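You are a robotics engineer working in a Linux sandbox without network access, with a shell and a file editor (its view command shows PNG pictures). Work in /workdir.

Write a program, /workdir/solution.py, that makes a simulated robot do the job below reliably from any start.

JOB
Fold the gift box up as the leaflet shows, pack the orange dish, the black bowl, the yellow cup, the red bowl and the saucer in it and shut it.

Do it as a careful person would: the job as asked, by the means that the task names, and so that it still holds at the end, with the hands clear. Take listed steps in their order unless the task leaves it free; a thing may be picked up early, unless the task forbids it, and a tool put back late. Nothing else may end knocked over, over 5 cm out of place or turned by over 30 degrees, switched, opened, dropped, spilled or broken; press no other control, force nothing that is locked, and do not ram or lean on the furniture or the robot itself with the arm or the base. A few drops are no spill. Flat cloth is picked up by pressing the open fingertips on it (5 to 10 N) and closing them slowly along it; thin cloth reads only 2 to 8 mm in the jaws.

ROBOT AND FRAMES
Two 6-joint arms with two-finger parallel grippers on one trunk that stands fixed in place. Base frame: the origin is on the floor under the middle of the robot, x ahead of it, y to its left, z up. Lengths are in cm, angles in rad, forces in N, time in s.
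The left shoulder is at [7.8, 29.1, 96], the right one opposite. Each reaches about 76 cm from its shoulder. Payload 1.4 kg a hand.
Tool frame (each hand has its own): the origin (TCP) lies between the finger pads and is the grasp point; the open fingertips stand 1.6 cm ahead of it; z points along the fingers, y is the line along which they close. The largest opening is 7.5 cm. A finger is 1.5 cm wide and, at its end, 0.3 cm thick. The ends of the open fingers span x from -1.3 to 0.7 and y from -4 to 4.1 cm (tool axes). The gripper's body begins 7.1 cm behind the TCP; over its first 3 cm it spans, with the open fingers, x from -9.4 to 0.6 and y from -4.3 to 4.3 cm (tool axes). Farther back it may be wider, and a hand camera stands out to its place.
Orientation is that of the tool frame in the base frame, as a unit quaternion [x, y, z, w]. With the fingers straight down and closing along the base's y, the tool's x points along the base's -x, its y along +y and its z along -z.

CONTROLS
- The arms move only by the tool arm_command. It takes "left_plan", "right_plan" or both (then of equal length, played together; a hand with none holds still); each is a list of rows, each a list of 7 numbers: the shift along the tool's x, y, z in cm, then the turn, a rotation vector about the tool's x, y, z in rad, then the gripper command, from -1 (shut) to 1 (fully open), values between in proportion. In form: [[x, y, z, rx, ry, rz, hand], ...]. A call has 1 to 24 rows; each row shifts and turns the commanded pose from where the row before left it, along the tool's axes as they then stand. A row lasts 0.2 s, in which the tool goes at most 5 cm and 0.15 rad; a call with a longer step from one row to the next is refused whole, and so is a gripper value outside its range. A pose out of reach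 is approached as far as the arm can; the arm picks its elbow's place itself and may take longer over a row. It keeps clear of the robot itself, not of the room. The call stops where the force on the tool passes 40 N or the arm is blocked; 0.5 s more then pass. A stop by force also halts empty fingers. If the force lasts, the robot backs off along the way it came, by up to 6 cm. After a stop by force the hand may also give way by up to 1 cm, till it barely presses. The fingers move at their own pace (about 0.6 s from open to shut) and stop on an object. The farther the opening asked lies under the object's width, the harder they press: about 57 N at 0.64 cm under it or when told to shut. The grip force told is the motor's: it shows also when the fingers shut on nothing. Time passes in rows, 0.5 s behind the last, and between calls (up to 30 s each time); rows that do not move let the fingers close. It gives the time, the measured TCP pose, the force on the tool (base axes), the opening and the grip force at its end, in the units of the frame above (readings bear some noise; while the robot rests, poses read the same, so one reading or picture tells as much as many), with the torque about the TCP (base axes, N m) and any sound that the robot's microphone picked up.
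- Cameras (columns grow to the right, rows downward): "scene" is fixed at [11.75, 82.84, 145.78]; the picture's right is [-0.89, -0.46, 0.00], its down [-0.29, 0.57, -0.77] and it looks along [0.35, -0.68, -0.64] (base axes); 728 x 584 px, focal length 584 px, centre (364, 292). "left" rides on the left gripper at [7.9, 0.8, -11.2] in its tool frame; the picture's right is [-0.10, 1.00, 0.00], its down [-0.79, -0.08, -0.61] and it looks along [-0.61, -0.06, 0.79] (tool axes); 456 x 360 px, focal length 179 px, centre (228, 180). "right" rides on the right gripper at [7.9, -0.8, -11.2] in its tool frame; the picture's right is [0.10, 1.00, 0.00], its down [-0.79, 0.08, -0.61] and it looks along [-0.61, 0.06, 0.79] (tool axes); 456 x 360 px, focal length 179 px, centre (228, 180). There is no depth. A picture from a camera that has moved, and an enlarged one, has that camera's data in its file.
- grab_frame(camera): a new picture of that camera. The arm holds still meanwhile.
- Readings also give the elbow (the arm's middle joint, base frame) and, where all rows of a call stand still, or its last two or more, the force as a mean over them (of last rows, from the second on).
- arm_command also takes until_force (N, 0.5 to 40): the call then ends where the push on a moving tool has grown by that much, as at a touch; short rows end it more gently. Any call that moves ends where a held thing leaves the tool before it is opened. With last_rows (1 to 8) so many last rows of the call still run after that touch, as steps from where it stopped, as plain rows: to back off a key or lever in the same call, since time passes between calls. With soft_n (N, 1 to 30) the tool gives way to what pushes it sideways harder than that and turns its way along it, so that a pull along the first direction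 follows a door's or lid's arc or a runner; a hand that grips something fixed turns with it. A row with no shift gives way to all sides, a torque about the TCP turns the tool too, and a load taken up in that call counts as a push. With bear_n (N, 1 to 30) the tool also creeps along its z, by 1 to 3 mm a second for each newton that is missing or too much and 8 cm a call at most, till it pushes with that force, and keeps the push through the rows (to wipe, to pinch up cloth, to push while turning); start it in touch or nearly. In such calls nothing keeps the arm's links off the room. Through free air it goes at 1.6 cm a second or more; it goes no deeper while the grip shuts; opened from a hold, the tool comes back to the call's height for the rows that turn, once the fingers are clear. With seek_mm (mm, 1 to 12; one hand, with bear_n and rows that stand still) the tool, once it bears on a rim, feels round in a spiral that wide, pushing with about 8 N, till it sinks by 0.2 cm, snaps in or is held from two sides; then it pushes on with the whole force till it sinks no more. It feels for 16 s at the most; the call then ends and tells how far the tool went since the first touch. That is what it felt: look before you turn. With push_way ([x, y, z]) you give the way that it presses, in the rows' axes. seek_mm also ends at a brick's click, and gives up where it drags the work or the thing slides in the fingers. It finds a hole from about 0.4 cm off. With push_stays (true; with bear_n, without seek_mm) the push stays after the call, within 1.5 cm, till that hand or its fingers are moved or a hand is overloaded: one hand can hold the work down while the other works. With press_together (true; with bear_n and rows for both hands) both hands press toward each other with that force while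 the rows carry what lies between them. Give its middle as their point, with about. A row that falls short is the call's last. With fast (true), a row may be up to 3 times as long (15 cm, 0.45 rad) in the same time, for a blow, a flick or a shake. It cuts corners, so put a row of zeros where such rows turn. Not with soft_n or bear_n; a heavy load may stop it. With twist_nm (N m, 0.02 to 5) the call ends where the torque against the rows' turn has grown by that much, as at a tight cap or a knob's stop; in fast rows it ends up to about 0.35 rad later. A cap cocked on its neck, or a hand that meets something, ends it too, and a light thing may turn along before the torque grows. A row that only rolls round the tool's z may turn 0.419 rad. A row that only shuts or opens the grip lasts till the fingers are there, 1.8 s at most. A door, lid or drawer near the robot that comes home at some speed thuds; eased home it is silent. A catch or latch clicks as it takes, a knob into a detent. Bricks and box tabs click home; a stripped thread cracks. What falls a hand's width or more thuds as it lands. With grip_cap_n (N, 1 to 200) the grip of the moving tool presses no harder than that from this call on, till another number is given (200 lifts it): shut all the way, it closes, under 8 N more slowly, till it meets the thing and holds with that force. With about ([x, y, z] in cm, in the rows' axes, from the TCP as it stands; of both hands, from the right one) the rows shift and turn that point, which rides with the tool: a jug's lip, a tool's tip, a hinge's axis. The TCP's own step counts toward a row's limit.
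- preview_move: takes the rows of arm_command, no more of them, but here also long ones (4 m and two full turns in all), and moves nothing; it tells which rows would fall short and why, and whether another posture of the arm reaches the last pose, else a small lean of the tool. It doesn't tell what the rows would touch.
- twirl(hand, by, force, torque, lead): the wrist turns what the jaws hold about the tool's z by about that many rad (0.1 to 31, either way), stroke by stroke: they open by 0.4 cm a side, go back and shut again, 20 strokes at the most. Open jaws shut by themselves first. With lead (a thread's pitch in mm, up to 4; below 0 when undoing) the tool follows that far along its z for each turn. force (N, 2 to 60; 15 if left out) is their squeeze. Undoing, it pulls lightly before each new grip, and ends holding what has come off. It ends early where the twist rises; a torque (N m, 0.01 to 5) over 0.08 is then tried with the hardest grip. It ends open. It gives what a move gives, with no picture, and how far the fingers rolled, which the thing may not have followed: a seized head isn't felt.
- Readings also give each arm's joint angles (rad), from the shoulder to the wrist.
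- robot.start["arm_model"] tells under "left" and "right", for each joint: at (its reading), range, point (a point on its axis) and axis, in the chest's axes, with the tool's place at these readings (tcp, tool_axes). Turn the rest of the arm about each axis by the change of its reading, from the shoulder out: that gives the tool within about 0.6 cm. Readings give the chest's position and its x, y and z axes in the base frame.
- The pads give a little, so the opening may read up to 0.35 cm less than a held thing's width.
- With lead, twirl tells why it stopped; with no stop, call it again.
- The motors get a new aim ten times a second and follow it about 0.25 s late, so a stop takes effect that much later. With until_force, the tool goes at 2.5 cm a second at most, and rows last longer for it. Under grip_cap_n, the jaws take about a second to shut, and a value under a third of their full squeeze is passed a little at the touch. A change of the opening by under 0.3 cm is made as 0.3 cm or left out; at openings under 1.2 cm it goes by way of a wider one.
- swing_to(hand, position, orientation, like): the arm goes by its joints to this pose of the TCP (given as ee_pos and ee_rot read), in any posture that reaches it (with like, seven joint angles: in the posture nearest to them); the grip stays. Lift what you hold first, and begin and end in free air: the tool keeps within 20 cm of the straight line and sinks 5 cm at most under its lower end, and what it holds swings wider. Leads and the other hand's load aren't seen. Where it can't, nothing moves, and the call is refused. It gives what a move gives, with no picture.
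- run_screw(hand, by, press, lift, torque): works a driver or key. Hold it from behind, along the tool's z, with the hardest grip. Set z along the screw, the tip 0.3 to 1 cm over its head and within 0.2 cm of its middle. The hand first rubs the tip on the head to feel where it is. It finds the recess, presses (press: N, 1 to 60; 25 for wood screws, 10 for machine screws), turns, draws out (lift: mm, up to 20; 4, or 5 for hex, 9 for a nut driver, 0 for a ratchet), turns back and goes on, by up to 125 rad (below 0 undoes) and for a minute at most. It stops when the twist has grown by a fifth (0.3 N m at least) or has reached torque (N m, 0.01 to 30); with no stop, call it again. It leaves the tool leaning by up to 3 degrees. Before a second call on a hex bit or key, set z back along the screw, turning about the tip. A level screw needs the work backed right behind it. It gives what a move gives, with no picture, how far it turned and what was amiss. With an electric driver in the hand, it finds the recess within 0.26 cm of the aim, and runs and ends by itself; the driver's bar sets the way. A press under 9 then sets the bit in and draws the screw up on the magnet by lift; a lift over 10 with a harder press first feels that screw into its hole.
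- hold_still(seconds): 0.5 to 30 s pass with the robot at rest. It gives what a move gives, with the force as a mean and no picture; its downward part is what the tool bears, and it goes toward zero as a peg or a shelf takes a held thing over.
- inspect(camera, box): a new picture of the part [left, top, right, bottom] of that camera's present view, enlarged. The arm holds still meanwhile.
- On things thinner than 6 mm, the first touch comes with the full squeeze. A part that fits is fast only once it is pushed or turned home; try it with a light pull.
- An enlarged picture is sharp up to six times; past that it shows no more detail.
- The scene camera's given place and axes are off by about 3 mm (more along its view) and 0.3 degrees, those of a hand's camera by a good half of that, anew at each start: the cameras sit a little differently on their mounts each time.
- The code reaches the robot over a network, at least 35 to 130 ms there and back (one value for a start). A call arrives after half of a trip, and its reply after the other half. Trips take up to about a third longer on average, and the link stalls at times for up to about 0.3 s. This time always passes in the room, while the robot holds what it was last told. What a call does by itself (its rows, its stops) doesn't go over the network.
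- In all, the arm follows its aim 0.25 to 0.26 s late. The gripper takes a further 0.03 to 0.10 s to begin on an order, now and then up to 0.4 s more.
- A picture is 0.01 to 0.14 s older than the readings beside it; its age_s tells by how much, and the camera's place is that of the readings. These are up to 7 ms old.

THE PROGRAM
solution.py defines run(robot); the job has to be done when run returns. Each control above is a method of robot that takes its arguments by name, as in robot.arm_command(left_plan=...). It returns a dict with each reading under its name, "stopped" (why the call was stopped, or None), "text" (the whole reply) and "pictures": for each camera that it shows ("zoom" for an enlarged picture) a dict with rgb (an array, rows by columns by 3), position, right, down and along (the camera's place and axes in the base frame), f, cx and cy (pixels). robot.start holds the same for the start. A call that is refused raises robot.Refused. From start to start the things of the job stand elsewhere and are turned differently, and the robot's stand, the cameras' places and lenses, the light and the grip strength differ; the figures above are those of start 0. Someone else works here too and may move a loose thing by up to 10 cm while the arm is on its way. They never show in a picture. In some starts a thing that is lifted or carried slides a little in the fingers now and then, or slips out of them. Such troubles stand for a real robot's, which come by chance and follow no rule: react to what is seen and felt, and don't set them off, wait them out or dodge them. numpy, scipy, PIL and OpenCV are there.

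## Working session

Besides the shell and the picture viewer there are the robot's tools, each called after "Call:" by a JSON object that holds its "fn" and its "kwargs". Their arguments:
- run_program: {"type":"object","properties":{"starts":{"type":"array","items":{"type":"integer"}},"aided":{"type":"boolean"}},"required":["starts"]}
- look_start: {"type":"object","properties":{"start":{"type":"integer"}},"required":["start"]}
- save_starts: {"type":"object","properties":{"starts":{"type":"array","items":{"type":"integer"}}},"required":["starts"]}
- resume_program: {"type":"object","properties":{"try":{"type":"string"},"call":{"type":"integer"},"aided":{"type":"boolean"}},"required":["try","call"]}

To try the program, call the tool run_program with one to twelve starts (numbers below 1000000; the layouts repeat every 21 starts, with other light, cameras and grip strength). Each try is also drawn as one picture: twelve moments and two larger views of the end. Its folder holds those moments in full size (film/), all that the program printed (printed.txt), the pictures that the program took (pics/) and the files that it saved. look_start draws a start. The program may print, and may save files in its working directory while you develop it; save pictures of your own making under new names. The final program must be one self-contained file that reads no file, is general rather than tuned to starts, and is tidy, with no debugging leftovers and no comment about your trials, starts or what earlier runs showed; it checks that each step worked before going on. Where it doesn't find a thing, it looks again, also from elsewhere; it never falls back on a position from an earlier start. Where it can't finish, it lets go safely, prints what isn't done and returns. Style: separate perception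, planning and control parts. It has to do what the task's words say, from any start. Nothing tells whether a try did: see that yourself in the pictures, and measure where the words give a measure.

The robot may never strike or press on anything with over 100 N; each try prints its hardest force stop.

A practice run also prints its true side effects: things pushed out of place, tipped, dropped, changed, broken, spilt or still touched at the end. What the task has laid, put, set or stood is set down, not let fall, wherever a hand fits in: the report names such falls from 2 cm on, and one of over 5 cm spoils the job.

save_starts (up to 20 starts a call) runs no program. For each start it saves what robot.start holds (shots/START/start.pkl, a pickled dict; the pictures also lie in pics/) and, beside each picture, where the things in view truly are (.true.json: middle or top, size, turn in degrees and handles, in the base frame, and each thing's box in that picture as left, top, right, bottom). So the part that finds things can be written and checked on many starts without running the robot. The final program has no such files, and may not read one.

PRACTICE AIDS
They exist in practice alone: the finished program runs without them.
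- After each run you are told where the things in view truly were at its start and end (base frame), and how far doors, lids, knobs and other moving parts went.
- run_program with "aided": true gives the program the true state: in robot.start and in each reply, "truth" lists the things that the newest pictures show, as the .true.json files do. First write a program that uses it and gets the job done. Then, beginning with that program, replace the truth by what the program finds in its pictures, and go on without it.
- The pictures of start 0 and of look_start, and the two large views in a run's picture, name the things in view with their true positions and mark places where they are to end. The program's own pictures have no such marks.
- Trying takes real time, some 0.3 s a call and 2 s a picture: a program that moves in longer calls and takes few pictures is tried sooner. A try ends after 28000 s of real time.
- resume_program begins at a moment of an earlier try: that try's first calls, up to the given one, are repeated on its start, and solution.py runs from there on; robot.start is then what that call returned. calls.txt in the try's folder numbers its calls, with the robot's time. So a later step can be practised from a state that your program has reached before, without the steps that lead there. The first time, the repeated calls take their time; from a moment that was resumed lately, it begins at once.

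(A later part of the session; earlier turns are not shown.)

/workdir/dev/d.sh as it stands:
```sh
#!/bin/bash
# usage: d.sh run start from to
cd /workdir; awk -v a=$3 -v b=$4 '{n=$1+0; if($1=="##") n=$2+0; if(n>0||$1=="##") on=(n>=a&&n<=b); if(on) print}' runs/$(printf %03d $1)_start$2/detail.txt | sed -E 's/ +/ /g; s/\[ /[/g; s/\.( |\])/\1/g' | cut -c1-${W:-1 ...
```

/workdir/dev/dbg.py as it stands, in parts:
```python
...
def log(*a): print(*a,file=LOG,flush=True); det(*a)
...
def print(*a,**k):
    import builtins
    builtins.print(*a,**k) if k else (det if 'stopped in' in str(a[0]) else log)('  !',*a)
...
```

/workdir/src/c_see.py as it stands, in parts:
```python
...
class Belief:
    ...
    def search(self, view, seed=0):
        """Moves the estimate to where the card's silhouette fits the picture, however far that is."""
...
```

Call:
{"fn": "run_program", "kwargs": {"starts": [0,3,5,6,8,12,14,18], "aided": true}}

```text
start 0: the program ran to its end; ended at 1668 s after 755 calls; force stops 0; side effects: none; picture: runs/076_start0/film.png
truly, at the start (base frame, cm): gift box middle [51.2, 4.3, 74.1], turned 8.0 degrees; orange dish middle [56.5, -29.2, 74.9], turned -166.0 degrees; gift box inside top [51.2, 4.5, 74.3], turned 8.0 degrees; black bowl middle [36.7, -19.3, 75.0], turned -70.0 degrees; yellow cup middle [68.0, -25.7, 75.1], turned -158.0 degrees; red bowl middle [47.4, 53.7, 75.0], turned -51.0 degrees; saucer middle [54.1, 42.8, 74.8], turned 88.0 degrees; gift box left back ear middle [39.1, 13.9, 74.1], turned to 0.0 degrees (shut 90.0, open 0.0); gift box left lid wing middle [38.6, 25.0, 74.1], turned to 0.0 degrees (shut 90.0, open 0.0); gift box left side middle [40.6, 2.9, 74.1], turned to -0.0 degrees (shut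 90.0, open 0.0); gift box back wall middle [49.7, 15.4, 74.1], turned to -0.0 degrees (shut 90.0, open 0.0); gift box lid middle [48.2, 26.0, 74.1], turned to 0.0 degrees (shut 90.0, open 0.0); gift box left front ear middle [42.1, -8.3, 74.1], turned to -0.0 degrees (shut 90.0, open 0.0); gift box lid flap middle [46.9, 36.2, 74.1], turned to 0.0 degrees (shut 90.0, open 0.0); gift box right back ear middle [60.3, 16.8, 74.1], turned to 0.0 degrees (shut 90.0, open 0.0); gift box right lid wing middle [57.8, 27.7, 74.1], turned to 0.0 degrees (shut 90.0, open 0.0)
truly, at the end (base frame, cm): gift box middle [46.9, -0.2, 74.1], turned 0.0 degrees; orange dish middle [43.1, -4.0, 75.2], turned 148.0 degrees; gift box inside top [46.9, 0.0, 74.3], turned 0.0 degrees; black bowl middle [42.9, 4.8, 75.3], turned -135.0 degrees; yellow cup middle [50.8, 4.5, 75.4], turned -160.0 degrees; red bowl middle [50.1, -3.3, 75.3], turned -111.0 degrees; saucer middle [47.3, 1.4, 75.1], turned -2.0 degrees; gift box left back ear middle [41.5, 8.1, 76.7], turned to 89.4 degrees (shut 90.0, open 0.0)
truly, parts that move: gift box left back ear turns from 90 (shut) to 0 (open) degrees: 0 at the start, -19.1 to 147.2 on the way, 89.4 at the end; gift box left lid wing turns from 90 (shut) to 0 (open) degrees: 0 at the start, 0 to 164.2 on the way, 96.8 at the end; gift box left side turns from 90 (shut) to 0 (open) degrees: -0 at the start, -0 to 144.8 on the way, 89.5 at the end; gift box back wall turns from 90 (shut) to 0 (open) degrees: -0 at the start, -1 to 89.7 on the way, 89.7 at the end; gift box lid turns from 90 (shut) to 0 (open) degrees: 0 at the start, -0.9 to 92.6 on the way, 92.6 at the end; gift box left front ear turns from 90 (shut) to 0 (open) degrees: -0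 at the start, -18.8 to 145.7 on the way, 89.6 at the end; gift box lid flap turns from 90 (shut) to 0 (open) degrees: 0 at the start, 0 to 130.1 on the way, 87.1 at the end; gift box right back ear turns from 90 (shut) to 0 (open) degrees: 0 at the start, -8.2 to 146.3 on the way, 84.7 at the end

start 3: the program ran to its end; ended at 1607 s after 638 calls; force stops 1, the hardest at 40 N; side effects: none; picture: runs/076_start3/film.png
truly, at the start (base frame, cm): gift box middle [51.2, -5.4, 74.1], turned 6.0 degrees; orange dish middle [52.8, -40.8, 74.9], turned -31.0 degrees; gift box inside top [51.1, -5.3, 74.3], turned 6.0 degrees; black bowl middle [50.3, -32.0, 75.0], turned -169.0 degrees; yellow cup middle [30.9, -13.8, 75.1], turned 87.0 degrees; red bowl middle [32.6, 15.7, 75.0], turned 92.0 degrees; saucer middle [62.0, 33.7, 74.8], turned 16.0 degrees; gift box left front ear middle [41.6, -17.7, 74.1], turned to -0.0 degrees (shut 90.0, open 0.0); gift box left side middle [40.5, -6.5, 74.1], turned to -0.0 degrees (shut 90.0, open 0.0); gift box left back ear middle [39.4, 4.7, 74.1], turned to 0.0 degrees (shut 90.0, open 0.0); gift box front wall middle [52.3, -16.6, 74.1], turned to -0.0 degrees (shut 90.0, open 0.0); gift box wall top middle [52.5, -19.5, 74.1], turned to -0.0 degrees (shut 90.0, open 0.0); gift box inner wall middle [52.8, -22.3, 74.1], turned to -0.0 degrees (shut 90.0, open 0.0); gift box lid flap middle [48.0, 26.6, 74.1], turned to 0.0 degrees (shut 90.0, open 0.0); gift box back wall middle [50.1, 5.7, 74.1], turned to -0.0 degrees (shut 90.0, open 0.0); gift box left lid wing middle [39.4, 15.8, 74.1], turned to 0.0 degrees (shut 90.0, open 0.0)
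truly, at the end (base frame, cm): gift box middle [49.7, -7.5, 74.2], turned 21.0 degrees; orange dish middle [52.8, -40.8, 74.9], turned -31.0 degrees; gift box inside top [49.7, -7.4, 74.3], turned 21.0 degrees; black bowl middle [50.3, -32.0, 75.0], turned -169.0 degrees; yellow cup middle [30.9, -13.8, 75.1], turned 87.0 degrees; red bowl middle [45.1, 55.8, 75.0], turned 167.0 degrees; saucer middle [62.0, 33.7, 74.8], turned 16.0 degrees; gift box inner wall middle [53.1, -16.3, 79.7], turned to 73.6 degrees (shut 90.0, open 0.0); gift box wall top middle [54.0, -18.5, 78.5], turned to 34.7 degrees (shut 90.0, open 0.0); gift box left front ear middle [47.7, -17.5, 77.0], turned to 84.7 degrees (shut 90.0, open 0.0); gift box front wall middle [53.4, -17.1, 76.2], turned to 52.3 degrees (shut 90.0, open 0.0); gift box right front ear middle [57.9, -13.6, 76.9], turned to 84.1 degrees (shut 90.0, open 0.0); gift box lid middle [41.8, 12.9, 74.1], turned to 0.3 degrees (shut 90.0, open 0.0); gift box back wall middle [45.7, 2.9, 74.2], turned to -0.3 degrees (shut 90.0, open 0.0); gift box left back ear middle [41.4, -1.5, 77.0], turned to 83.3 degrees (shut 90.0, open 0.0); gift box right back ear middle [51.8, 2.6, 77.0], turned to 82.6 degrees (shut 90.0, open 0.0)
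truly, parts that move: gift box left front ear turns from 90 (shut) to 0 (open) degrees: -0 at the start, -12 to 146.4 on the way, 84.7 at the end; gift box left side turns from 90 (shut) to 0 (open) degrees: -0 at the start, -0 to 142 on the way, 84.8 at the end; gift box left back ear turns from 90 (shut) to 0 (open) degrees: 0 at the start, -12.2 to 146.5 on the way, 83.3 at the end; gift box front wall turns from 90 (shut) to 0 (open) degrees: -0 at the start, -0.3 to 91.7 on the way, 52.3 at the end; gift box wall top turns from 90 (shut) to 0 (open) degrees: -0 at the start, -0.1 to 65.7 on the way, 34.7 at the end; gift box inner wall turns from 90 (shut) to 0 (open) degrees: -0 at the start, -2.3 to 124.4 on the way, 73.6 at the end; gift box lid flap turns from 90 (shut) to 0 (open) degrees: 0 at the start, 0 to 1.2 on the way, 1.1 at the end; gift box back wall turns from 90 (shut) to 0 (open) degrees: -0 at the start, -2.7 to 4.4 on the way, -0.3 at the end

start 5: the program ran to its end; ended at 1635 s after 650 calls; force stops 0; side effects: none; picture: runs/076_start5/film.png
truly, at the start (base frame, cm): gift box middle [29.5, -4.0, 74.1], turned 22.0 degrees; orange dish middle [48.4, -44.5, 74.9], turned 110.0 degrees; gift box inside top [29.4, -3.9, 74.3], turned 22.0 degrees; black bowl middle [39.1, -26.2, 75.0], turned 80.0 degrees; yellow cup middle [58.6, -30.3, 75.1], turned 22.0 degrees; red bowl middle [28.2, 33.3, 75.0], turned 31.0 degrees; saucer middle [47.9, 40.2, 74.8], turned 143.0 degrees; gift box right back ear middle [35.2, 10.4, 74.1], turned to 0.0 degrees (shut 90.0, open 0.0); gift box inner wall middle [35.9, -19.7, 74.1], turned to -0.0 degrees (shut 90.0, open 0.0); gift box wall top middle [34.9, -17.1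, 74.1], turned to -0.0 degrees (shut 90.0, open 0.0); gift box back wall middle [25.2, 6.4, 74.1], turned to -0.0 degrees (shut 90.0, open 0.0); gift box right lid wing middle [30.0, 20.2, 74.1], turned to 0.0 degrees (shut 90.0, open 0.0); gift box front wall middle [33.8, -14.4, 74.1], turned to -0.0 degrees (shut 90.0, open 0.0); gift box lid middle [21.2, 16.3, 74.1], turned to -0.0 degrees (shut 90.0, open 0.0); gift box right side middle [39.4, 0.0, 74.1], turned to -0.0 degrees (shut 90.0, open 0.0); gift box left front ear middle [23.9, -18.5, 74.1], turned to -0.0 degrees (shut 90.0, open 0.0)
truly, at the end (base frame, cm): gift box middle [34.7, 11.4, 74.2], turned -9.0 degrees; gift box inside top [34.8, 11.6, 74.3], turned -9.0 degrees; black bowl middle [39.1, -26.2, 75.0], turned 80.0 degrees; yellow cup middle [58.6, -30.3, 75.1], turned 22.0 degrees; red bowl middle [53.0, 55.7, 75.0], turned -14.0 degrees; saucer middle [62.4, 55.2, 74.8], turned 144.0 degrees; gift box inner wall middle [33.3, 2.0, 79.8], turned to 71.5 degrees (shut 90.0, open 0.0); gift box wall top middle [32.9, -0.3, 78.6], turned to 33.4 degrees (shut 90.0, open 0.0); gift box front wall middle [33.2, 1.3, 76.2], turned to 52.7 degrees (shut 90.0, open 0.0); gift box right front ear middle [38.9, 2.1, 77.0], turned to 84.9 degrees (shut 90.0, open 0.0); gift box left front ear middle [28.0, 3.7, 76.9], turned to 84.9 degrees (shut 90.0, open 0.0); gift box lid middle [38.1, 33.1, 74.1], turned to 0.0 degrees (shut 90.0, open 0.0); gift box back wall middle [36.5, 22.5, 74.2], turned to -0.1 degrees (shut 90.0, open 0.0); gift box right back ear middle [41.7, 19.4, 77.0], turned to 76.4 degrees (shut 90.0, open 0.0); gift box left back ear middle [30.6, 20.8, 76.9], turned to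 83.1 degrees (shut 90.0, open 0.0); gift box right side middle [43.1, 10.1, 76.7], turned to 84.1 degrees (shut 90.0, open 0.0)
truly, parts that move: gift box right back ear turns from 90 (shut) to 0 (open) degrees: 0 at the start, -10.5 to 135.5 on the way, 76.4 at the end; gift box inner wall turns from 90 (shut) to 0 (open) degrees: -0 at the start, -0 to 123.7 on the way, 71.5 at the end; gift box wall top turns from 90 (shut) to 0 (open) degrees: -0 at the start, -0 to 59.2 on the way, 33.4 at the end; gift box back wall turns from 90 (shut) to 0 (open) degrees: -0 at the start, -2.5 to 5.5 on the way, -0.1 at the end; gift box right lid wing turns from 90 (shut) to 0 (open) degrees: 0 at the start, 0 to 0.7 on the way, 0.4 at the end; gift box front wall turns from 90 (shut) to 0 (open) degrees: -0 at the start, -0.2 to 91.3 on the way, 52.7 at the end; gift box lid turns from 90 (shut) to 0 (open) degrees: -0 at the start, -0.2 to 6 on the way, 0 at the end; gift box right side turns from 90 (shut) to 0 (open) degrees: -0 at the start, -0 to 141.1 on the way, 84.1 at the end

start 6: the program ran to its end; ended at 1609 s after 692 calls; force stops 0; side effects: none; picture: runs/076_start6/film.png
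truly, at the start (base frame, cm): gift box middle [49.6, -12.3, 74.1], turned 6.0 degrees; orange dish middle [48.2, -51.4, 74.9], turned 179.0 degrees; gift box inside top [49.6, -12.2, 74.3], turned 6.0 degrees; black bowl middle [56.9, -45.1, 75.0], turned 69.0 degrees; yellow cup middle [36.5, -35.9, 75.1], turned 105.0 degrees; red bowl middle [28.5, 8.3, 75.0], turned -114.0 degrees; saucer middle [48.0, 30.5, 74.8], turned 84.0 degrees; gift box left back ear middle [37.8, -2.4, 74.1], turned to 0.0 degrees (shut 90.0, open 0.0); gift box left lid wing middle [37.6, 8.7, 74.1], turned to 0.0 degrees (shut 90.0, open 0.0); gift box left side middle [39.0, -13.5, 74.1], turned to -0.0 degrees (shut 90.0, open 0.0); gift box back wall middle [48.4, -1.2, 74.1], turned to -0.0 degrees (shut 90.0, open 0.0); gift box lid middle [47.3, 9.5, 74.1], turned to 0.0 degrees (shut 90.0, open 0.0); gift box lid flap middle [46.2, 19.6, 74.1], turned to 0.0 degrees (shut 90.0, open 0.0); gift box left front ear middle [40.2, -24.7, 74.1], turned to -0.0 degrees (shut 90.0, open 0.0); gift box right lid wing middle [56.9, 10.8, 74.1], turned to 0.0 degrees (shut 90.0, open 0.0); gift box right back ear middle [59.1, -0.1, 74.1], turned to 0.0 degrees (shut 90.0, open 0.0)
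truly, at the end (base frame, cm): gift box middle [53.2, -0.3, 74.2], turned 30.0 degrees; orange dish middle [48.2, -51.4, 74.9], turned 179.0 degrees; gift box inside top [53.2, -0.1, 74.3], turned 30.0 degrees; black bowl middle [56.9, -45.1, 75.0], turned 69.0 degrees; yellow cup middle [36.5, -35.9, 75.1], turned 105.0 degrees; red bowl middle [28.5, 8.3, 75.0], turned -114.0 degrees; saucer middle [43.3, 49.5, 74.8], turned 82.0 degrees; gift box left back ear middle [43.2, 4.0, 77.7], turned to 82.4 degrees (shut 90.0, open 0.0); gift box left side middle [45.2, -4.8, 76.5], turned to 65.3 degrees (shut 90.0, open 0.0); gift box right back ear middle [54.0, 10.1, 77.1], turned to 83.3 degrees (shut 90.0, open 0.0); gift box lid flap middle [37.4, 27.7, 74.2], turned to 0.4 degrees (shut 90.0, open 0.0); gift box right side middle [60.7, 3.9, 76.7], turned to 80.4 degrees (shut 90.0, open 0.0); gift box left lid wing middle [33.8, 14.3, 74.2], turned to 0.3 degrees (shut 90.0, open 0.0); gift box back wall middle [47.7, 9.5, 74.2], turned to -0.0 degrees (shut 90.0, open 0.0); gift box lid middle [42.4, 18.8, 74.1], turned to 0.0 degrees (shut 90.0, open 0.0); gift box right front ear middle [62.5, -5.0, 77.2], turned to 83.4 degrees (shut 90.0, open 0.0)
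truly, parts that move: gift box left back ear turns from 90 (shut) to 0 (open) degrees: 0 at the start, -4.5 to 145 on the way, 82.4 at the end; gift box left lid wing turns from 90 (shut) to 0 (open) degrees: 0 at the start, 0 to 0.4 on the way, 0.3 at the end; gift box left side turns from 90 (shut) to 0 (open) degrees: -0 at the start, -0 to 136.6 on the way, 65.3 at the end; gift box back wall turns from 90 (shut) to 0 (open) degrees: -0 at the start, -0.4 to 0.3 on the way, -0 at the end; gift box lid turns from 90 (shut) to 0 (open) degrees: 0 at the start, -0.2 to 1.1 on the way, 0 at the end; gift box lid flap turns from 90 (shut) to 0 (open) degrees: 0 at the start, 0 to 0.5 on the way, 0.4 at the end; gift box left front ear turns from 90 (shut) to 0 (open) degrees: -0 at the start, -4.4 to 147.6 on the way, 35.1 at the end; gift box right lid wing turns from 90 (shut) to 0 (open) degrees: 0 at the start, 0 to 0.4 on the way, 0.4 at the end

start 8: the program ran to its end; ended at 1410 s after 584 calls; force stops 0; side effects: market flap is still touched; picture: runs/076_start8/film.png
truly, at the start (base frame, cm): gift box middle [47.9, 3.6, 74.1], turned 33.0 degrees; orange dish middle [68.1, -32.1, 74.9], turned 121.0 degrees; gift box inside top [47.8, 3.7, 74.3], turned 33.0 degrees; black bowl middle [45.6, -24.2, 75.0], turned -145.0 degrees; yellow cup middle [35.0, -19.4, 75.1], turned -64.0 degrees; red bowl middle [52.1, 50.8, 75.0], turned 72.0 degrees; saucer middle [54.7, 30.7, 74.8], turned 99.0 degrees; gift box lid flap middle [30.4, 30.5, 74.1], turned to 0.0 degrees (shut 90.0, open 0.0); gift box right lid wing middle [43.9, 27.5, 74.1], turned to 0.0 degrees (shut 90.0, open 0.0); gift box lid middle [35.9, 21.9, 74.1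], turned to 0.0 degrees (shut 90.0, open 0.0); gift box left lid wing middle [27.7, 16.9, 74.1], turned to 0.0 degrees (shut 90.0, open 0.0)
truly, at the end (base frame, cm): gift box middle [44.2, -1.8, 74.1], turned -1.0 degrees; gift box inside top [44.2, -1.7, 74.3], turned -1.0 degrees; yellow cup middle [40.3, -6.1, 75.4], turned -14.0 degrees; red bowl middle [47.7, -5.9, 75.3], turned -3.0 degrees; saucer middle [43.6, -1.6, 75.1], turned -54.0 degrees; gift box lid flap middle [44.1, -10.8, 83.4], turned to 4.7 degrees (shut 90.0, open 0.0); gift box wall top middle [44.1, -10.2, 79.3], turned to 84.7 degrees (shut 90.0, open 0.0); gift box front wall middle [44.1, -10.5, 76.7], turned to 89.5 degrees (shut 90.0, open 0.0); gift box left front ear middle [38.8, -10.1, 76.7], turned to 89.6 degrees (shut 90.0, open 0.0); gift box right lid wing middle [51.6, -1.7, 79.3], turned to 98.6 degrees (shut 90.0, open 0.0); gift box lid middle [44.2, -0.8, 81.1], turned to 80.1 degrees (shut 90.0, open 0.0); gift box right side middle [52.4, -2.0, 76.7], turned to 89.1 degrees (shut 90.0, open 0.0); gift box left lid wing middle [36.6, -1.4, 79.3], turned to 92.5 degrees (shut 90.0, open 0.0); gift box left side middle [36.0, -1.7, 76.7], turned to 89.1 degrees (shut 90.0, open 0.0); gift box back wall middle [44.4, 7.0, 76.7], turned to 86.4 degrees (shut 90.0, open 0.0); gift box left back ear middle [39.0, 6.6, 76.7], turned to 89.3 degrees (shut 90.0, open 0.0)
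truly, parts that move: gift box lid flap turns from 90 (shut) to 0 (open) degrees: 0 at the start, -4.5 to 131.3 on the way, 4.7 at the end; gift box right lid wing turns from 90 (shut) to 0 (open) degrees: 0 at the start, 0 to 166.9 on the way, 98.6 at the end; gift box lid turns from 90 (shut) to 0 (open) degrees: 0 at the start, -0.3 to 91.5 on the way, 80.1 at the end; gift box left lid wing turns from 90 (shut) to 0 (open) degrees: 0 at the start, 0 to 156.9 on the way, 92.5 at the end; gift box left back ear turns from 90 (shut) to 0 (open) degrees: 0 at the start, -10.4 to 146.8 on the way, 89.3 at the end; gift box left side turns from 90 (shut) to 0 (open) degrees: 0 at the start, 0 to 141.1 on the way, 89.1 at the end; gift box back wall turns from 90 (shut) to 0 (open) degrees: -0 at the start, -0.9 to 86.4 on the way, 86.4 at the end; gift box left front ear turns from 90 (shut) to 0 (open) degrees: -0 at the start, -10.2 to 146.3 on the way, 89.6 at the end

start 12: the program ran to its end; ended at 1955 s after 829 calls; force stops 0; side effects: none; picture: runs/076_start12/film.png
truly, at the start (base frame, cm): gift box middle [29.0, -5.3, 74.1], turned -2.0 degrees; orange dish middle [53.2, -29.3, 74.9], turned 68.0 degrees; gift box inside top [29.0, -5.2, 74.3], turned -2.0 degrees; black bowl middle [50.5, -42.7, 75.0], turned -93.0 degrees; yellow cup middle [29.2, -35.4, 75.1], turned -56.0 degrees; red bowl middle [24.3, 41.3, 75.0], turned -146.0 degrees; saucer middle [43.3, 30.5, 74.8], turned -75.0 degrees; gift box wall top middle [28.6, -19.5, 74.1], turned to -0.0 degrees (shut 90.0, open 0.0); gift box inner wall middle [28.5, -22.3, 74.1], turned to -0.0 degrees (shut 90.0, open 0.0); gift box front wall middle [28.6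, -16.6, 74.1], turned to -0.0 degrees (shut 90.0, open 0.0); gift box right front ear middle [39.3, -16.9, 74.1], turned to -0.0 degrees (shut 90.0, open 0.0); gift box right side middle [39.7, -5.7, 74.1], turned to -0.0 degrees (shut 90.0, open 0.0); gift box lid flap middle [30.0, 26.8, 74.1], turned to 0.0 degrees (shut 90.0, open 0.0); gift box left side middle [18.3, -5.0, 74.1], turned to -0.0 degrees (shut 90.0, open 0.0); gift box back wall middle [29.3, 5.9, 74.1], turned to -0.0 degrees (shut 90.0, open 0.0); gift box right back ear middle [40.0, 5.5, 74.1], turned to 0.0 degrees (shut 90.0, open 0.0)
truly, at the end (base frame, cm): gift box middle [37.5, 0.8, 74.1], turned 0.0 degrees; orange dish middle [33.4, 5.8, 75.2], turned -65.0 degrees; gift box inside top [37.5, 0.9, 74.3], turned 0.0 degrees; black bowl middle [33.8, -3.1, 75.3], turned -59.0 degrees; yellow cup middle [41.4, -2.6, 75.4], turned 19.0 degrees; red bowl middle [41.2, 6.1, 75.3], turned 1.0 degrees; saucer middle [37.2, 1.9, 75.1], turned -164.0 degrees; gift box lid flap middle [37.3, 25.3, 87.4], turned to 76.6 degrees (shut 90.0, open 0.0); gift box left lid wing middle [29.9, 19.3, 81.6], turned to 96.1 degrees (shut 90.0, open 0.0); gift box lid middle [37.4, 20.4, 80.0], turned to 41.3 degrees (shut 90.0, open 0.0); gift box right lid wing middle [44.8, 19.4, 81.6], turned to 97.3 degrees (shut 90.0, open 0.0); gift box left back ear middle [32.0, 9.6, 76.8], turned to 78.1 degrees (shut 90.0, open 0.0); gift box back wall middle [37.4, 12.0, 74.2], turned to 2.2 degrees (shut 90.0, open 0.0); gift box wall top middle [37.5, -7.6, 79.3], turned to 81.9 degrees (shut 90.0, open 0.0); gift box left front ear middle [32.3, -7.6, 76.8], turned to 89.6 degrees (shut 90.0, open 0.0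); gift box right back ear middle [42.8, 9.5, 76.8], turned to 82.3 degrees (shut 90.0, open 0.0)
truly, parts that move: gift box wall top turns from 90 (shut) to 0 (open) degrees: -0 at the start, -0 to 102.3 on the way, 81.9 at the end; gift box inner wall turns from 90 (shut) to 0 (open) degrees: -0 at the start, -0.5 to 122.2 on the way, 97.2 at the end; gift box front wall turns from 90 (shut) to 0 (open) degrees: -0 at the start, -0.3 to 91.2 on the way, 89.5 at the end; gift box right front ear turns from 90 (shut) to 0 (open) degrees: -0 at the start, -8.7 to 146.4 on the way, 89.6 at the end; gift box right side turns from 90 (shut) to 0 (open) degrees: -0 at the start, -0 to 140.4 on the way, 88.9 at the end; gift box lid flap turns from 90 (shut) to 0 (open) degrees: 0 at the start, 0 to 129.9 on the way, 76.6 at the end; gift box left side turns from 90 (shut) to 0 (open) degrees: -0 at the start, -0 to 143 on the way, 88.9 at the end; gift box back wall turns from 90 (shut) to 0 (open) degrees: -0 at the start, -2.5 to 2.2 on the way, 2.2 at the end

start 14: the program ran to its end; ended at 1718 s after 710 calls; force stops 1, the hardest at 40 N; side effects: none; picture: runs/076_start14/film.png
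truly, at the start (base frame, cm): gift box middle [48.1, -16.5, 74.1], turned -15.0 degrees; orange dish middle [37.0, -42.9, 74.9], turned 39.0 degrees; gift box inside top [48.1, -16.4, 74.3], turned -15.0 degrees; black bowl middle [43.7, -51.9, 75.0], turned 136.0 degrees; yellow cup middle [45.1, -41.3, 75.1], turned -38.0 degrees; red bowl middle [59.2, 31.5, 75.0], turned -141.0 degrees; saucer middle [36.8, 18.1, 74.8], turned -75.0 degrees; gift box left front ear middle [34.7, -24.5, 74.1], turned to -0.0 degrees (shut 90.0, open 0.0); gift box left back ear middle [40.7, -2.9, 74.1], turned to 0.0 degrees (shut 90.0, open 0.0); gift box left side middle [37.7, -13.7, 74.1], turned to -0.0 degrees (shut 90.0, open 0.0); gift box left lid wing middle [44.7, 7.5, 74.1], turned to 0.0 degrees (shut 90.0, open 0.0); gift box wall top middle [44.3, -30.1, 74.1], turned to -0.0 degrees (shut 90.0, open 0.0); gift box inner wall middle [43.5, -32.9, 74.1], turned to -0.0 degrees (shut 90.0, open 0.0); gift box front wall middle [45.1, -27.4, 74.1], turned to -0.0 degrees (shut 90.0, open 0.0); gift box back wall middle [51.1, -5.7, 74.1], turned to -0.0 degrees (shut 90.0, open 0.0); gift box lid middle [53.9, 4.6, 74.1], turned to 0.0 degrees (shut 90.0, open 0.0)
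truly, at the end (base frame, cm): gift box middle [41.0, -0.2, 74.1], turned -2.0 degrees; orange dish middle [37.1, 5.0, 75.2], turned -1.0 degrees; gift box inside top [41.0, 0.0, 74.3], turned -2.0 degrees; black bowl middle [44.9, -4.4, 75.3], turned -154.0 degrees; yellow cup middle [37.1, -4.2, 75.4], turned 6.0 degrees; red bowl middle [45.3, 4.9, 75.3], turned -37.0 degrees; saucer middle [41.3, 0.1, 75.1], turned -150.0 degrees; gift box wall top middle [40.8, -8.6, 79.3], turned to 85.3 degrees (shut 90.0, open 0.0); gift box left front ear middle [35.5, -8.4, 76.7], turned to 89.6 degrees (shut 90.0, open 0.0); gift box front wall middle [40.7, -8.9, 76.7], turned to 89.5 degrees (shut 90.0, open 0.0); gift box back wall middle [41.3, 8.6, 76.7], turned to 87.5 degrees (shut 90.0, open 0.0); gift box inner wall middle [40.8, -8.2, 76.8], turned to 93.9 degrees (shut 90.0, open 0.0); gift box lid flap middle [40.8, -7.7, 77.4], turned to 88.0 degrees (shut 90.0, open 0.0)
truly, parts that move: gift box left front ear turns from 90 (shut) to 0 (open) degrees: -0 at the start, -14.5 to 146.7 on the way, 89.6 at the end; gift box left back ear turns from 90 (shut) to 0 (open) degrees: 0 at the start, -14.7 to 147.2 on the way, 89.4 at the end; gift box left side turns from 90 (shut) to 0 (open) degrees: -0 at the start, -0 to 143.2 on the way, 89.6 at the end; gift box left lid wing turns from 90 (shut) to 0 (open) degrees: 0 at the start, 0 to 165.8 on the way, 97.9 at the end; gift box wall top turns from 90 (shut) to 0 (open) degrees: -0 at the start, -0.1 to 96.8 on the way, 85.3 at the end; gift box inner wall turns from 90 (shut) to 0 (open) degrees: -0 at the start, -0.1 to 107.4 on the way, 93.9 at the end; gift box front wall turns from 90 (shut) to 0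 (open) degrees: -0 at the start, -0.3 to 90.8 on the way, 89.5 at the end; gift box back wall turns from 90 (shut) to 0 (open) degrees: -0 at the start, -1.9 to 90.6 on the way, 87.5 at the end

start 18: the program ran to its end; ended at 1828 s after 745 calls; force stops 1, the hardest at 40 N; side effects: none; picture: runs/076_start18/film.png
truly, at the start (base frame, cm): gift box middle [51.8, 2.6, 74.1], turned 25.0 degrees; orange dish middle [36.8, -24.2, 74.9], turned -56.0 degrees; gift box inside top [51.7, 2.7, 74.3], turned 25.0 degrees; black bowl middle [47.6, -36.3, 75.0], turned -155.0 degrees; yellow cup middle [69.4, -21.4, 75.1], turned 77.0 degrees; red bowl middle [44.4, 44.8, 75.0], turned -105.0 degrees; saucer middle [52.5, 40.9, 74.8], turned -20.0 degrees; gift box left lid wing middle [33.6, 18.6, 74.1], turned to 0.0 degrees (shut 90.0, open 0.0); gift box lid middle [42.5, 22.4, 74.1], turned to 0.0 degrees (shut 90.0, open 0.0); gift box left back ear middle [37.3, 8.1, 74.1], turned to 0.0 degrees (shut 90.0, open 0.0); gift box back wall middle [47.0, 12.7, 74.1], turned to -0.0 degrees (shut 90.0, open 0.0); gift box lid flap middle [38.1, 31.7, 74.1], turned to 0.0 degrees (shut 90.0, open 0.0); gift box left side middle [42.1, -2.0, 74.1], turned to -0.0 degrees (shut 90.0, open 0.0); gift box left front ear middle [46.9, -12.2, 74.1], turned to -0.0 degrees (shut 90.0, open 0.0); gift box right lid wing middle [51.1, 26.8, 74.1], turned to 0.0 degrees (shut 90.0, open 0.0); gift box right back ear middle [56.7, 17.2, 74.1], turned to 0.0 degrees (shut 90.0, open 0.0)
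truly, at the end (base frame, cm): gift box middle [41.2, -3.0, 74.1], turned 1.0 degrees; orange dish middle [36.8, -24.2, 74.9], turned -56.0 degrees; gift box inside top [41.2, -2.8, 74.3], turned 1.0 degrees; black bowl middle [47.6, -36.3, 75.0], turned -155.0 degrees; yellow cup middle [69.4, -21.4, 75.1], turned 77.0 degrees; red bowl middle [44.3, 46.7, 75.0], turned -99.0 degrees; saucer middle [52.5, 40.9, 74.8], turned -20.0 degrees; gift box inner wall middle [41.4, -17.2, 77.8], turned to 78.8 degrees (shut 90.0, open 0.0); gift box left back ear middle [35.3, 5.6, 77.1], turned to 83.5 degrees (shut 90.0, open 0.0); gift box left side middle [32.6, -3.1, 76.7], turned to 80.2 degrees (shut 90.0, open 0.0); gift box wall top middle [41.4, -17.0, 75.2], turned to 1.2 degrees (shut 90.0, open 0.0); gift box front wall middle [41.4, -14.2, 74.7], turned to 11.5 degrees (shut 90.0, open 0.0); gift box back wall middle [41.1, 8.2, 74.2], turned to 0.1 degrees (shut 90.0, open 0.0); gift box right back ear middle [46.6, 5.8, 76.9], turned to 83.0 degrees (shut 90.0, open 0.0); gift box right front ear middle [46.8, -11.5, 76.9], turned to 83.9 degrees (shut 90.0, open 0.0); gift box left front ear middle [35.5, -12.4, 77.1], turned to 70.1 degrees (shut 90.0, open 0.0)
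truly, parts that move: gift box left lid wing turns from 90 (shut) to 0 (open) degrees: 0 at the start, 0 to 0.6 on the way, 0.5 at the end; gift box lid turns from 90 (shut) to 0 (open) degrees: 0 at the start, -0.4 to 0.2 on the way, -0.1 at the end; gift box left back ear turns from 90 (shut) to 0 (open) degrees: 0 at the start, -9.9 to 147.1 on the way, 83.5 at the end; gift box back wall turns from 90 (shut) to 0 (open) degrees: -0 at the start, -0.8 to 0.4 on the way, 0.1 at the end; gift box lid flap turns from 90 (shut) to 0 (open) degrees: 0 at the start, 0 to 0.7 on the way, 0.6 at the end; gift box left side turns from 90 (shut) to 0 (open) degrees: -0 at the start, -0 to 139.4 on the way, 80.2 at the end; gift box left front ear turns from 90 (shut) to 0 (open) degrees: -0 at the start, -9.9 to 146.5 on the way, 70.1 at the end; gift box right lid wing turns from 90 (shut) to 0 (open) degrees: 0 at the start, 0 to 0.7 on the way, 0.5 at the end
```

```bash
cd /workdir; cat > dev/c.py <<'E'
import sys,re,glob
run=int(sys.argv[1]); 
for s in sys.argv[2:] or sorted((d.split('start')[1] for d in glob.glob(f'runs/{run:03d}_*')),key=int):
    out=[]
    for l in open(f'runs/{run:03d}_start{s}/log.txt'):
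        m=re.match(r'(\d+) ([A-Z]\w+) (\w+) ([lr])\S* \d+s (.*)',l)
        if m:
            n,k,name,h,rest=m.groups()
            def tv(x):
                q=re.search(r'\b'+x+r' (-?\d+)(?:±\d+)?(?:/(-?\d+))?',rest)
                if not q: return '?'
                return '~'+q[1] if q[2] is None else q[2] if abs(int(q[1])-int(q[2]))<=7 else f'{q[2]}(b{q[1]})'
            if k in('Drag','Slide'): out.append('D')
            elif k in('Park','Draw','Pack'): out.append(k[:3]+name[0]+('!' if 'None' in rest else ''))
            elif k in('Raise','Break','Tuck','Seat'): out.append(f"@{n}{k[:2]}:{tv('fw')},{tv('wt')},{tv('iw')}")
            elif k in('Lift','Push','Shut'): out.append(f"@{n}{k[:2]}:{tv('bw')},{tv('lid')}")
            else: out.append(f"{k[0]}{name}{tv(name)}".replace('Sn','n').replace('Sf','f'))
        elif 'STOP' in l: out.append('[STOP%s %s]'%(l.split()[0],'blk' if 'block' in l else 'F'))
        elif l.strip().startswith('!'): out.append('['+l.strip()[2:].split(': ')[-1][:40]+']')
        elif 'TXT' in l: out.append('['+l.split('TXT')[1].strip()[:24].replace('heard: ','')+']')
        elif l.startswith('end') or l.startswith('Failed') or 'Error' in l or 'Failed:' in l: out.append('|'+l.strip()[:70])
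    print(s+':',' '.join(out)); print()
E
python3 dev/c.py 76
```

```text
0: Pns16 Bns63 Piw15 D D Pfs4 Pfs18 Bfs64 Ffs82 Ffs83 Fns82 Fns86 nfe84 [the black bowl isn't where it was] Parb Parb D D ffe84(b92) D nbe85 fbe84 @284Ra:46,1,24 @297Br:46,59,9(b19) @313Tu:90,78,101 [click, click] @330Se:89,90,89 D Pnw20 Bnw64 Fnw98 PFw0 PFw6 D PFw5 PFw11 D PFw11 PFw21 BFw64 FFw98 D Pflap10 Pflap23 Bflap65 Fflap76 @555Li:~11,-1 @569Pu:~37,-0 [the box isn't as expected] Paco! Paco Pacb Pacy Pacr Pacs @727Sh:~91,93 |end 755 t1668 wall 1945

3: Pns14 Bns55 Piw16 Parr D Pfs8 Pfs8 D Pfs11 Pfs11 Pfs23 Bfs65 Ffs82 Fns79 Ffs85 Fns84 nfe85 D ffe84(b93) [the yellow cup isn't where it was] nbe~-1 nbe85 fbe84 [the yellow cup isn't where it was] @284Ra:~-0,1,15 @292Ra:47,1,23 @305Br:54,35,11 @321Tu:52,36(b46),69(b61) @337Tu:52,35(b47),71(b62) @355Tu:52,36(b48),72(b63) [the yellow cup isn't where it was] Pary! D @394Tu:52,36(b47),72(b62) D [the yellow cup isn't where it was] @426Tu:51,36(b45),71 @436Tu:52,36(b49),72(b62) @453Tu:52,36(b48),72(b63) @471Tu:52,35(b68),72(b40) @488Tu:52,36(b47),72(b62) [the yellow cup isn't where it was] Pary! D [STOP543 F] @527Tu:89(b52),53(b44),107(b64) @562Tu:52,36(b49),74(b63) D @594Tu:52,36(b49),74(b63) [the yellow cup isn't where it was] @613Tu:52,36(b48),74(b63) @621Tu:52,35(b48),74(b63) @638Tu:52,35(b48),74(b63) |sol.Failed: no attempt to tuck the inner wall has worked |end 638 t1606 wall 2046

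5: Parr Pars D D Pns16 Bns45 D Bns63 Piw14 Pfs14 Bfs62 Ffs75 D Ffs84 D Fns82 Fns85 nfe85 ffe85(b93) nbe85 fbe78 @291Ra:38,1,34(b22) @304Br:36,2(b47),60(b17) @320Tu:52,33(b45),72(b18) D @363Tu:52,32(b46),71(b60) @382Tu:52,33(b46),72(b61) @398Tu:52,33(b46),72(b60) @415Tu:52,33(b45),72(b60) @434Tu:52,33(b46),72(b60) D @464Tu:52,33(b47),72(b61) D @498Tu:52,33(b46),72(b60) @518Tu:52,33(b47),72(b61) @535Tu:52,33(b46),72(b61) @552Tu:53,33(b47),72(b62) D D @598Tu:53,33(b46),72(b60) @616Tu:53,33(b46),72(b60) @633Tu:53,33(b46),72(b61) @650Tu:53,33(b46),72(b61) |sol.Failed: no attempt to tuck the inner wall has worked |end 650 t1635 wall 2085

6: Pns3 D D Pns19 Bns18 D Bns60 Piw18 Pfs0 Pfs4 D Pfs6 Pfs8 D Pfs7 Pfs20 Bfs64 Ffs82 Ffs82 Fns79 Fns81 nfe85 ffe84(b92) nbe84 Pars D D fbe84 @371Ra:47,1,20 D @400Br:21(b40),2(b49),70(b18) @417Tu:13(b89),1(b78),83(b101) @434Se:13(b91),1(b78),83(b101) @443Se:13(b91),1(b78),83(b101) D @467Se:13(b91),0(b81),76(b104) @477Se:13(b89),0(b78),76(b101) D @500Se:13(b88),0(b81),76(b104) @510Se:14(b89),0(b78),76(b101) D @534Se:13(b89),0(b81),76(b104) @545Se:13(b90),0(b81),76(b104) D @568Se:16(b89),0(b78),76(b101) @578Se:16(b91),0(b78),76(b101) D @601Se:13(b88),0(b81),76(b104) @611Se:13(b57),0(b52),76(b64) @622Tu:12(b92),1(b78),83(b101) D @657Se:12(b90),1(b78),82(b101) @669Se:13(b90),1(b78),82(b101) D @692Se:~91,~80,~102 |sol.Failed: no attempt to seat the inner wall has worked |end 692 t1608 wall 1985

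8: Pns20 Bns62 Piw12 D Pfs10 Pfs21 Bfs64 Ffs82 Fns78 Ffs82 Fns84 nfe85 Pars D ffe85(b93) nbe85 fbe83 [the yellow cup isn't where it was] @221Ra:~-0,1,13 @229Ra:45,1,26 @242Br:46,55,15(b23) @258Tu:90,78,101 [click, click] @277Se:89,90,89 D Pnw17 Bnw58 Fnw93 PFw8 PFw23 BFw64 FFw99 D Pflap18 Pflap28 Bflap65 Fflap76 @429Li:~11,3 @444Pu:~35,4 Paco Pacb Pacy Pacr Pacs @554Sh:~84,80 |sol.Failed: no hand can shut the lid |end 584 t1397 wall 1726

12: D Paro D Pns16 Bns62 Piw16 Pfs8 D Pfs22 Bfs63 Ffs82 Ffs84 D Fns77 Fns85 nfe85 ffe84 nbe79 fbe84 @261Ra:43,4,26 @274Br:44,59,10(b22) @289Tu:90,70(b78),108 @305Se:90,70(b78),108 @313Se:90,70(b78),107 @322Se:90,70(b78),107 D @344Se:90,70(b78),105 @353Se:89,71,104 @361Se:89,72,102 @370Se:89,72,100 D @396Se:51,52,63 @405Tu:52,53,62 @423Tu:90,77,102 [click, click] @440Se:89,89,90 Pnw12 Bnw58 Fnw97 PFw12 D PFw13 PFw13 D BFw63 FFw98 Pars D Pflap19 Bflap64 Fflap76 @613Li:~3,15 @628Pu:~1,28 @641Pu:~0,36 Paco Pacb! Pacb [the box isn't as expected] Pacy! Pacy Pacr Pacs @803Sh:2(b89),~90 |end 829 t1955 wall 2320

14: Pns15 Bns64 Piw13 Pars D Pfs3 Pfs10 Pfs8 D Pfs11 D Pfs11 Pfs26 Bfs64 Ffs79 D Ffs84 [STOP227 F] Fns65 Fns80 D Fns85 nfe85 ffe85(b93) nbe85 fbe85 @327Ra:45,6,24 @341Br:46,51,19 @357Tu:90,76,103 [click, click] @375Se:90,92,87 Pnw4 D Pnw19 Bnw65 Fnw98 PFw12 PFw29 BFw65 FFw98 D Pflap18 Bflap64 Fflap77 @526Li:~10,-1 @541Pu:~37,-0 Paco [the black bowl can't be seen from close ] Pacb [the black bowl isn't where it was] Pacb! D Pacb Pacy Pacr Pacs @683Sh:~89,92 |end 710 t1718 wall 2045

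18: Pns17 Bns64 D Piw15 Pfs0 Pfs3 Pfs5 D Pfs7 Pfs9 D Pfs10 Pfs18 Bfs64 Ffs81 D Ffs86 Fns81 Fns82 nfe85 ffe85 nbe85 fbe84 @300Ra:45,4,26 @313Br:22,4(b50),70(b19) @328Ra:12(b22),2(b50),60(b20) @343Ra:12(b47),1,60(b19) @355Br:12(b34),1(b38),60(b7) @370Tu:13(b89),4(b78),86(b101) @388Se:13(b92),4(b78),86(b101) [STOP402 F] @395Se:8(b92),3(b81),84(b104) D @434Se:12(b91),3(b81),78(b104) D @458Se:12(b90),3(b81),76(b104) D @480Se:12(b91),3(b81),76(b104) @489Se:12(b90),3(b81),75(b104) D @512Se:12(b90),3(b81),75(b104) D @533Se:12(b90),3(b81),75(b104) @542Se:12,3(b48),75(b23) D @563Ra:12,1(b48),68(b24) @577Ra:12,1(b48),68(b23) D @604Ra:12,1(b48),68(b24) @617Ra:12,1(b47),68(b25) D @642Ra:12,2(b53),86(b30) @655Ra:12(b4),1(b51),71(b30) [the orange dish isn't where it was] [the left hand can't reach [42. -0. 87.]] [the right hand can't reach [ 47. -23.  8] [the right hand can't reach [ 46. -21.  8] @667Ra:12,1(b48),71(b27) [the orange dish isn't where it was] @671Ra:~8,1(b49),71(b27) D @693Ra:12,1(b46),68(b27) @706Ra:12,2(b47),84(b29) D @731Ra:12,1(b52),79(b34) @745Ra:12,1(b52),79(b34) |sol.Failed: no attempt to raise the inner wall has worked |end 745 t1828 wall 2150
```

```bash
cd /workdir; for a in "6 396 412" "18 308 324" "5 299 316" "0 293 309"; do echo "== $a"; W=125 dev/d.sh 76 $a | sed -E 's/ (ns|fs|nfe|nbe|ffe|fbe) [0-9±\/]+//g; s/drot/r/; s/ [0-9.]+ [0-9.]+ W[0-9]+//' | grep -v "^[0-9]* Break"; done
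```

```text
== 6 396 412
 396 r at [-0.3 -6 0.2] goal [0.1 -5.7 0.3] r [-0 2 -1] F [1 -3 -10] o 0.0 38.0
 396 l at [-3.1 8.3 0.1] goal [-2.4 10.1 0.3] r [-3 1 -1] F [0 0 -3] o 0.0 40.4
 397 r at [-0.3 -6 0.2] goal [0.6 -5.4 0.3] r [-1 2 -0] F [1 -3 -10] o 0.0 37.9
 397 l at [-2.9 8.9 0.2] goal [-1.7 11.9 0.3] r [-4 2 -1] F [1 2 -4] o 0.0 40.1
 400 look hand sh0.80/183/8 43,1,5(e0.5) fw 46/43 wt 5±4 iw 22±4
## 400 Break iw r(1.5,1.0,0.3) None
 403 look hand sh0.73/158/6 43,1,5(e0.5) fw 46/43 wt 5±4/1 iw 22±4/20
 408 r at [-1.5 -11.7 3.6] goal [-1.5 -11.7 3.7] r [0 0 0] F [-0 -0 -0] o 1.33 1.4
 409 r at [-1.2 -11 4.2] goal [-1.5 -11.7 3.7] r [1 -1 1] F [0 -1 -1] o 0.29 22.0
 410 r at [-1.1 -9.6 3.9] goal [-1.5 -11.9 3.9] r [4 -1 2] F [0 -4 -7] o 0.26 20.9
 411 r at [-1.4 -10.9 3.5] goal [-1.5 -12.9 2.9] r [3 -1 2] F [1 -4 -7] o 0.26 20.2
 412 r at [-1.3 -10.8 3.5] goal [-1.5 -12.9 2.2] r [3 -1 2] F [2 -4 -8] o 0.25 20.9
== 18 308 324
 309 r at [-1.5 -6.7 8.5] goal [-1.5 -7.8 7.9] r [3 -1 1] F [-0 0 1] o 0.0 39.3
 309 l at [-0.1 4.1 0.1] goal [-0 4 0.3] r [0 0 -0] F [0 -2 -17] o 0.0 41.7
 311 r at [-2.9 -17.5 10.3] goal [-2.5 -17.5 10.5] r [0 0 -0] F [-0 -1 2] o 0.0 39.6
 311 l at [-0.1 4.1 0.1] goal [-0 4 0.3] r [0 -0 -0] F [0 -0 -17] o 0.0 41.8
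 313 look hand sh0.94/202/1 40,5,4(e0.1) fw 46/45 wt 7±4/4 iw 24±4/26
 313 NOFIT hand sh0.69/185/0 40,5,5(e0.0) fw -0±6/45 iw 15±6/26
## 313 Break iw r(1.5,1.0,0.3) None
 316 look hand sh0.90/215/6 41,5,5(e0.1) fw 46/45 wt 7±4/4 iw 23±4/26
 320 r at [-1.6 -11.7 4 ] goal [-1.5 -11.7 3.7] r [0 0 0] F [1 0 -1] o 1.34 1.4
 321 r at [-1.4 -11.5 4.1] goal [-1.5 -11.7 3.7] r [1 -0 0] F [1 0 -2] o 0.42 9.2
 322 r at [-1.2 -9.7 4.2] goal [-1.5 -11.9 3.9] r [5 -1 1] F [0 -3 -6] o 0.48 12.7
 323 r at [-1.4 -11.6 2.7] goal [-1.5 -12.9 2.5] r [4 -1 -0] F [1 -1 -3] o 0.19 56.8
 324 r at [-1.3 -11.6 2.7] goal [-1.5 -12.9 2.5] r [4 -1 0] F [0 -1 -4] o 0.19 56.5
== 5 299 316
 300 r at [1 -7 7.9] goal [1.5 -7.8 7.9] r [2 0 1] F [0 -1 3] o 0.0 37.3
 300 l at [-3.4 3.9 0.6] goal [-3.4 4.2 0.3] r [-1 0 -0] F [0 -2 -20] o 0.0 38.8
 302 r at [1.2 -17 10.3] goal [1.5 -17.6 10.5] r [0 1 0] F [0 -2 1] o 0.0 37.3
 302 l at [-3.4 3.9 0.6] goal [-3.4 4.2 0.3] r [-1 0 -0] F [0 -1 -20] o 0.0 38.3
 304 look hand sh0.88/243/6 35,-1,9(e0.1) fw 44±3/38 wt 5±5/1 iw 22±5/34
 304 look hand sh0.87/241/52 35,-1,9(e0.1) fw 35/38 wt 16±4/1 iw 27±5/34
## 304 Break iw r(1.5,1.0,0.2) None
 307 look hand sh0.81/192/2 35,-1,9(e0.1) fw 44/38 wt 5±5/1 iw 21±5/34
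 309 bigsag r [45 7 -3 -11 -17 48]
 310 bigsag r [41 7 -7 -16 -22 43]
 311 bigsag r [41 2 1 -16 -23 42]
 312 r at [-1.2 -11.8 3.8] goal [-1.5 -11.8 3.5] r [-0 -1 0] F [-0 0 -1] o 1.3 0.2
 313 r at [-1.4 -11.7 3.7] goal [-1.5 -11.8 3.5] r [0 -0 -0] F [-0 -0 0] o 0.21 50.2
 314 r at [-1.8 -12.3 2.5] goal [-1.5 -12 3.7] r [-1 -1 -0] F [-1 1 4] o 0.21 50.1
 315 r at [-2.1 -12.4 1.7] goal [-1.5 -12.9 2.8] r [2 -1 -0] F [0 1 0] o 0.21 49.9
 316 r at [-2.1 -12.6 1.7] goal [-1.5 -12.9 2.8] r [2 -1 -1] F [0 1 1] o 0.21 49.8
== 0 293 309
 293 r at [-1.6 -6.7 8.7] goal [-1.5 -7.8 7.9] r [2 -0 1] F [0 1 -2] o 0.0 43.6
 293 l at [-0.1 4 0.3] goal [0 4 0.3] r [0 0 -0] F [-0 -2 -20] o 0.0 44.2
 295 r at [-2.8 -17.3 10.4] goal [-2.5 -17.5 10.5] r [0 1 0] F [0 -0 -0] o 0.0 44.0
 295 l at [0 4.1 0.4] goal [0 4 0.3] r [0 -0 -0] F [-0 -0 -18] o 0.0 44.2
 297 look hand sh0.87/218/1 46,4,8(e0.5) fw 45/46 wt 6±4/1 iw 23±4/24
 297 look hand sh0.85/221/51 46,4,8(e0.6) fw 39/46 wt 13±4/1 iw 26±5/24
## 297 Break iw r(1.5,1.0,0.3) None
 300 look hand sh0.86/215/6 46,4,8(e0.6) fw 44/46 wt 5±4/1 iw 22±4/24
 305 r at [-1.6 -11.8 3.4] goal [-1.5 -11.8 3.6] r [-0 0 0] F [-0 -0 1] o 1.3 0.1
 306 r at [-1 -11.5 4.2] goal [-1.5 -11.8 3.6] r [1 -1 0] F [1 1 -4] o 0.26 57.5
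 307 r at [-0.9 -9.5 5 ] goal [-1.5 -12 3.8] r [5 -1 1] F [1 -4 -10] o 0.26 57.0
 308 r at [-1 -12.5 3.1] goal [-1.5 -12.9 1.5] r [0 -0 1] F [1 -1 -7] o 0.23 57.2
 309 r at [-0.9 -12.6 3.1] goal [-1.5 -12.9 1.3] r [0 -0 1] F [1 -1 -7] o 0.23 57.2
```

```bash
cd /workdir; cat > tmp/q1.py <<'E'
import glob,re
for d in sorted(glob.glob('runs/07[156]_*')):
    task=None; out=[]
    for l in open(d+'/detail.txt'):
        if l.startswith('##'): task=l.split()[2]; hand=re.search(r' ([lr])\(',l)[1]; out.append('|'+task[0]) if task in('Swing','Break') else 0
        m=re.match(r'\s+(\d+) ([lr]) at .* o ([\d.]+) ([\d.]+)',l)
        if m and task in('Swing','Break') and m[2]==hand and 0.05<float(m[3])<0.9: out.append(f"{float(m[4]):.0f}"+(f"({m[3]})" if float(m[4])<40 else ''))
    print(d[5:],' '.join(out))
E
python3 tmp/q1.py; sed -n '407,410p' runs/076_start6/calls.txt
```

```text
071_start1 |S 20(0.24) |S 51 |S 23(0.23) |S 17(0.26) |B 51 50
071_start10 |S 55 |S 28(0.24) |S 54 |S 28(0.24) |B |B 56 56
071_start11 |S 50 |S 23(0.25) |S 22(0.25) |S 28(0.24) |B 54 53
071_start5 |S 24(0.23) |S 21(0.23) |S 23(0.23) |S 50 |B 50 50
075_start1 
075_start10 |S 56 |S 22(0.24) |S 27(0.26) |S 53 |B 56 55 56 56 56
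075_start11 |S 54 |S 19(0.24) |S 26(0.25) |S 25(0.24) |B 54 54 53 54 54
075_start2 
075_start4 |S 26(0.23) |S 20(0.23) |S 52 |S 54 |B 54 54 54 54 54
076_start0 |S 57 |S 57 |S 57 |S 57 |B 58 57 57 57 57
076_start12 |S 51 |S 50 |S 50 |S 50 |B 50 50 50 50 50
076_start14 |S 52 |S 52 |S 52 |S 52 |B 52 52 52 52 52
076_start18 |S 57 |S 57 |S 57 |S 58 |B 9(0.42) 13(0.48) 57 56 57 |B
076_start3 |S 55 |S 55 |S |S 55 |S 54 |B 55 55 55 55 55
076_start5 |S 50 |S 50 |S 50 |S 50 |B 50 50 50 50 51
076_start6 |S 52 |S 52 |S 52 |S 51 |B 22(0.29) 21(0.26) 20(0.26) 21(0.25) 21(0.26)
076_start8 |S 50 |S 50 |S 50 |S 50 |B 50 50 50 50 50
407 919.0 s arm_command
408 920.4 s arm_command
409 921.8 s arm_command
410 925.4 s arm_command
```

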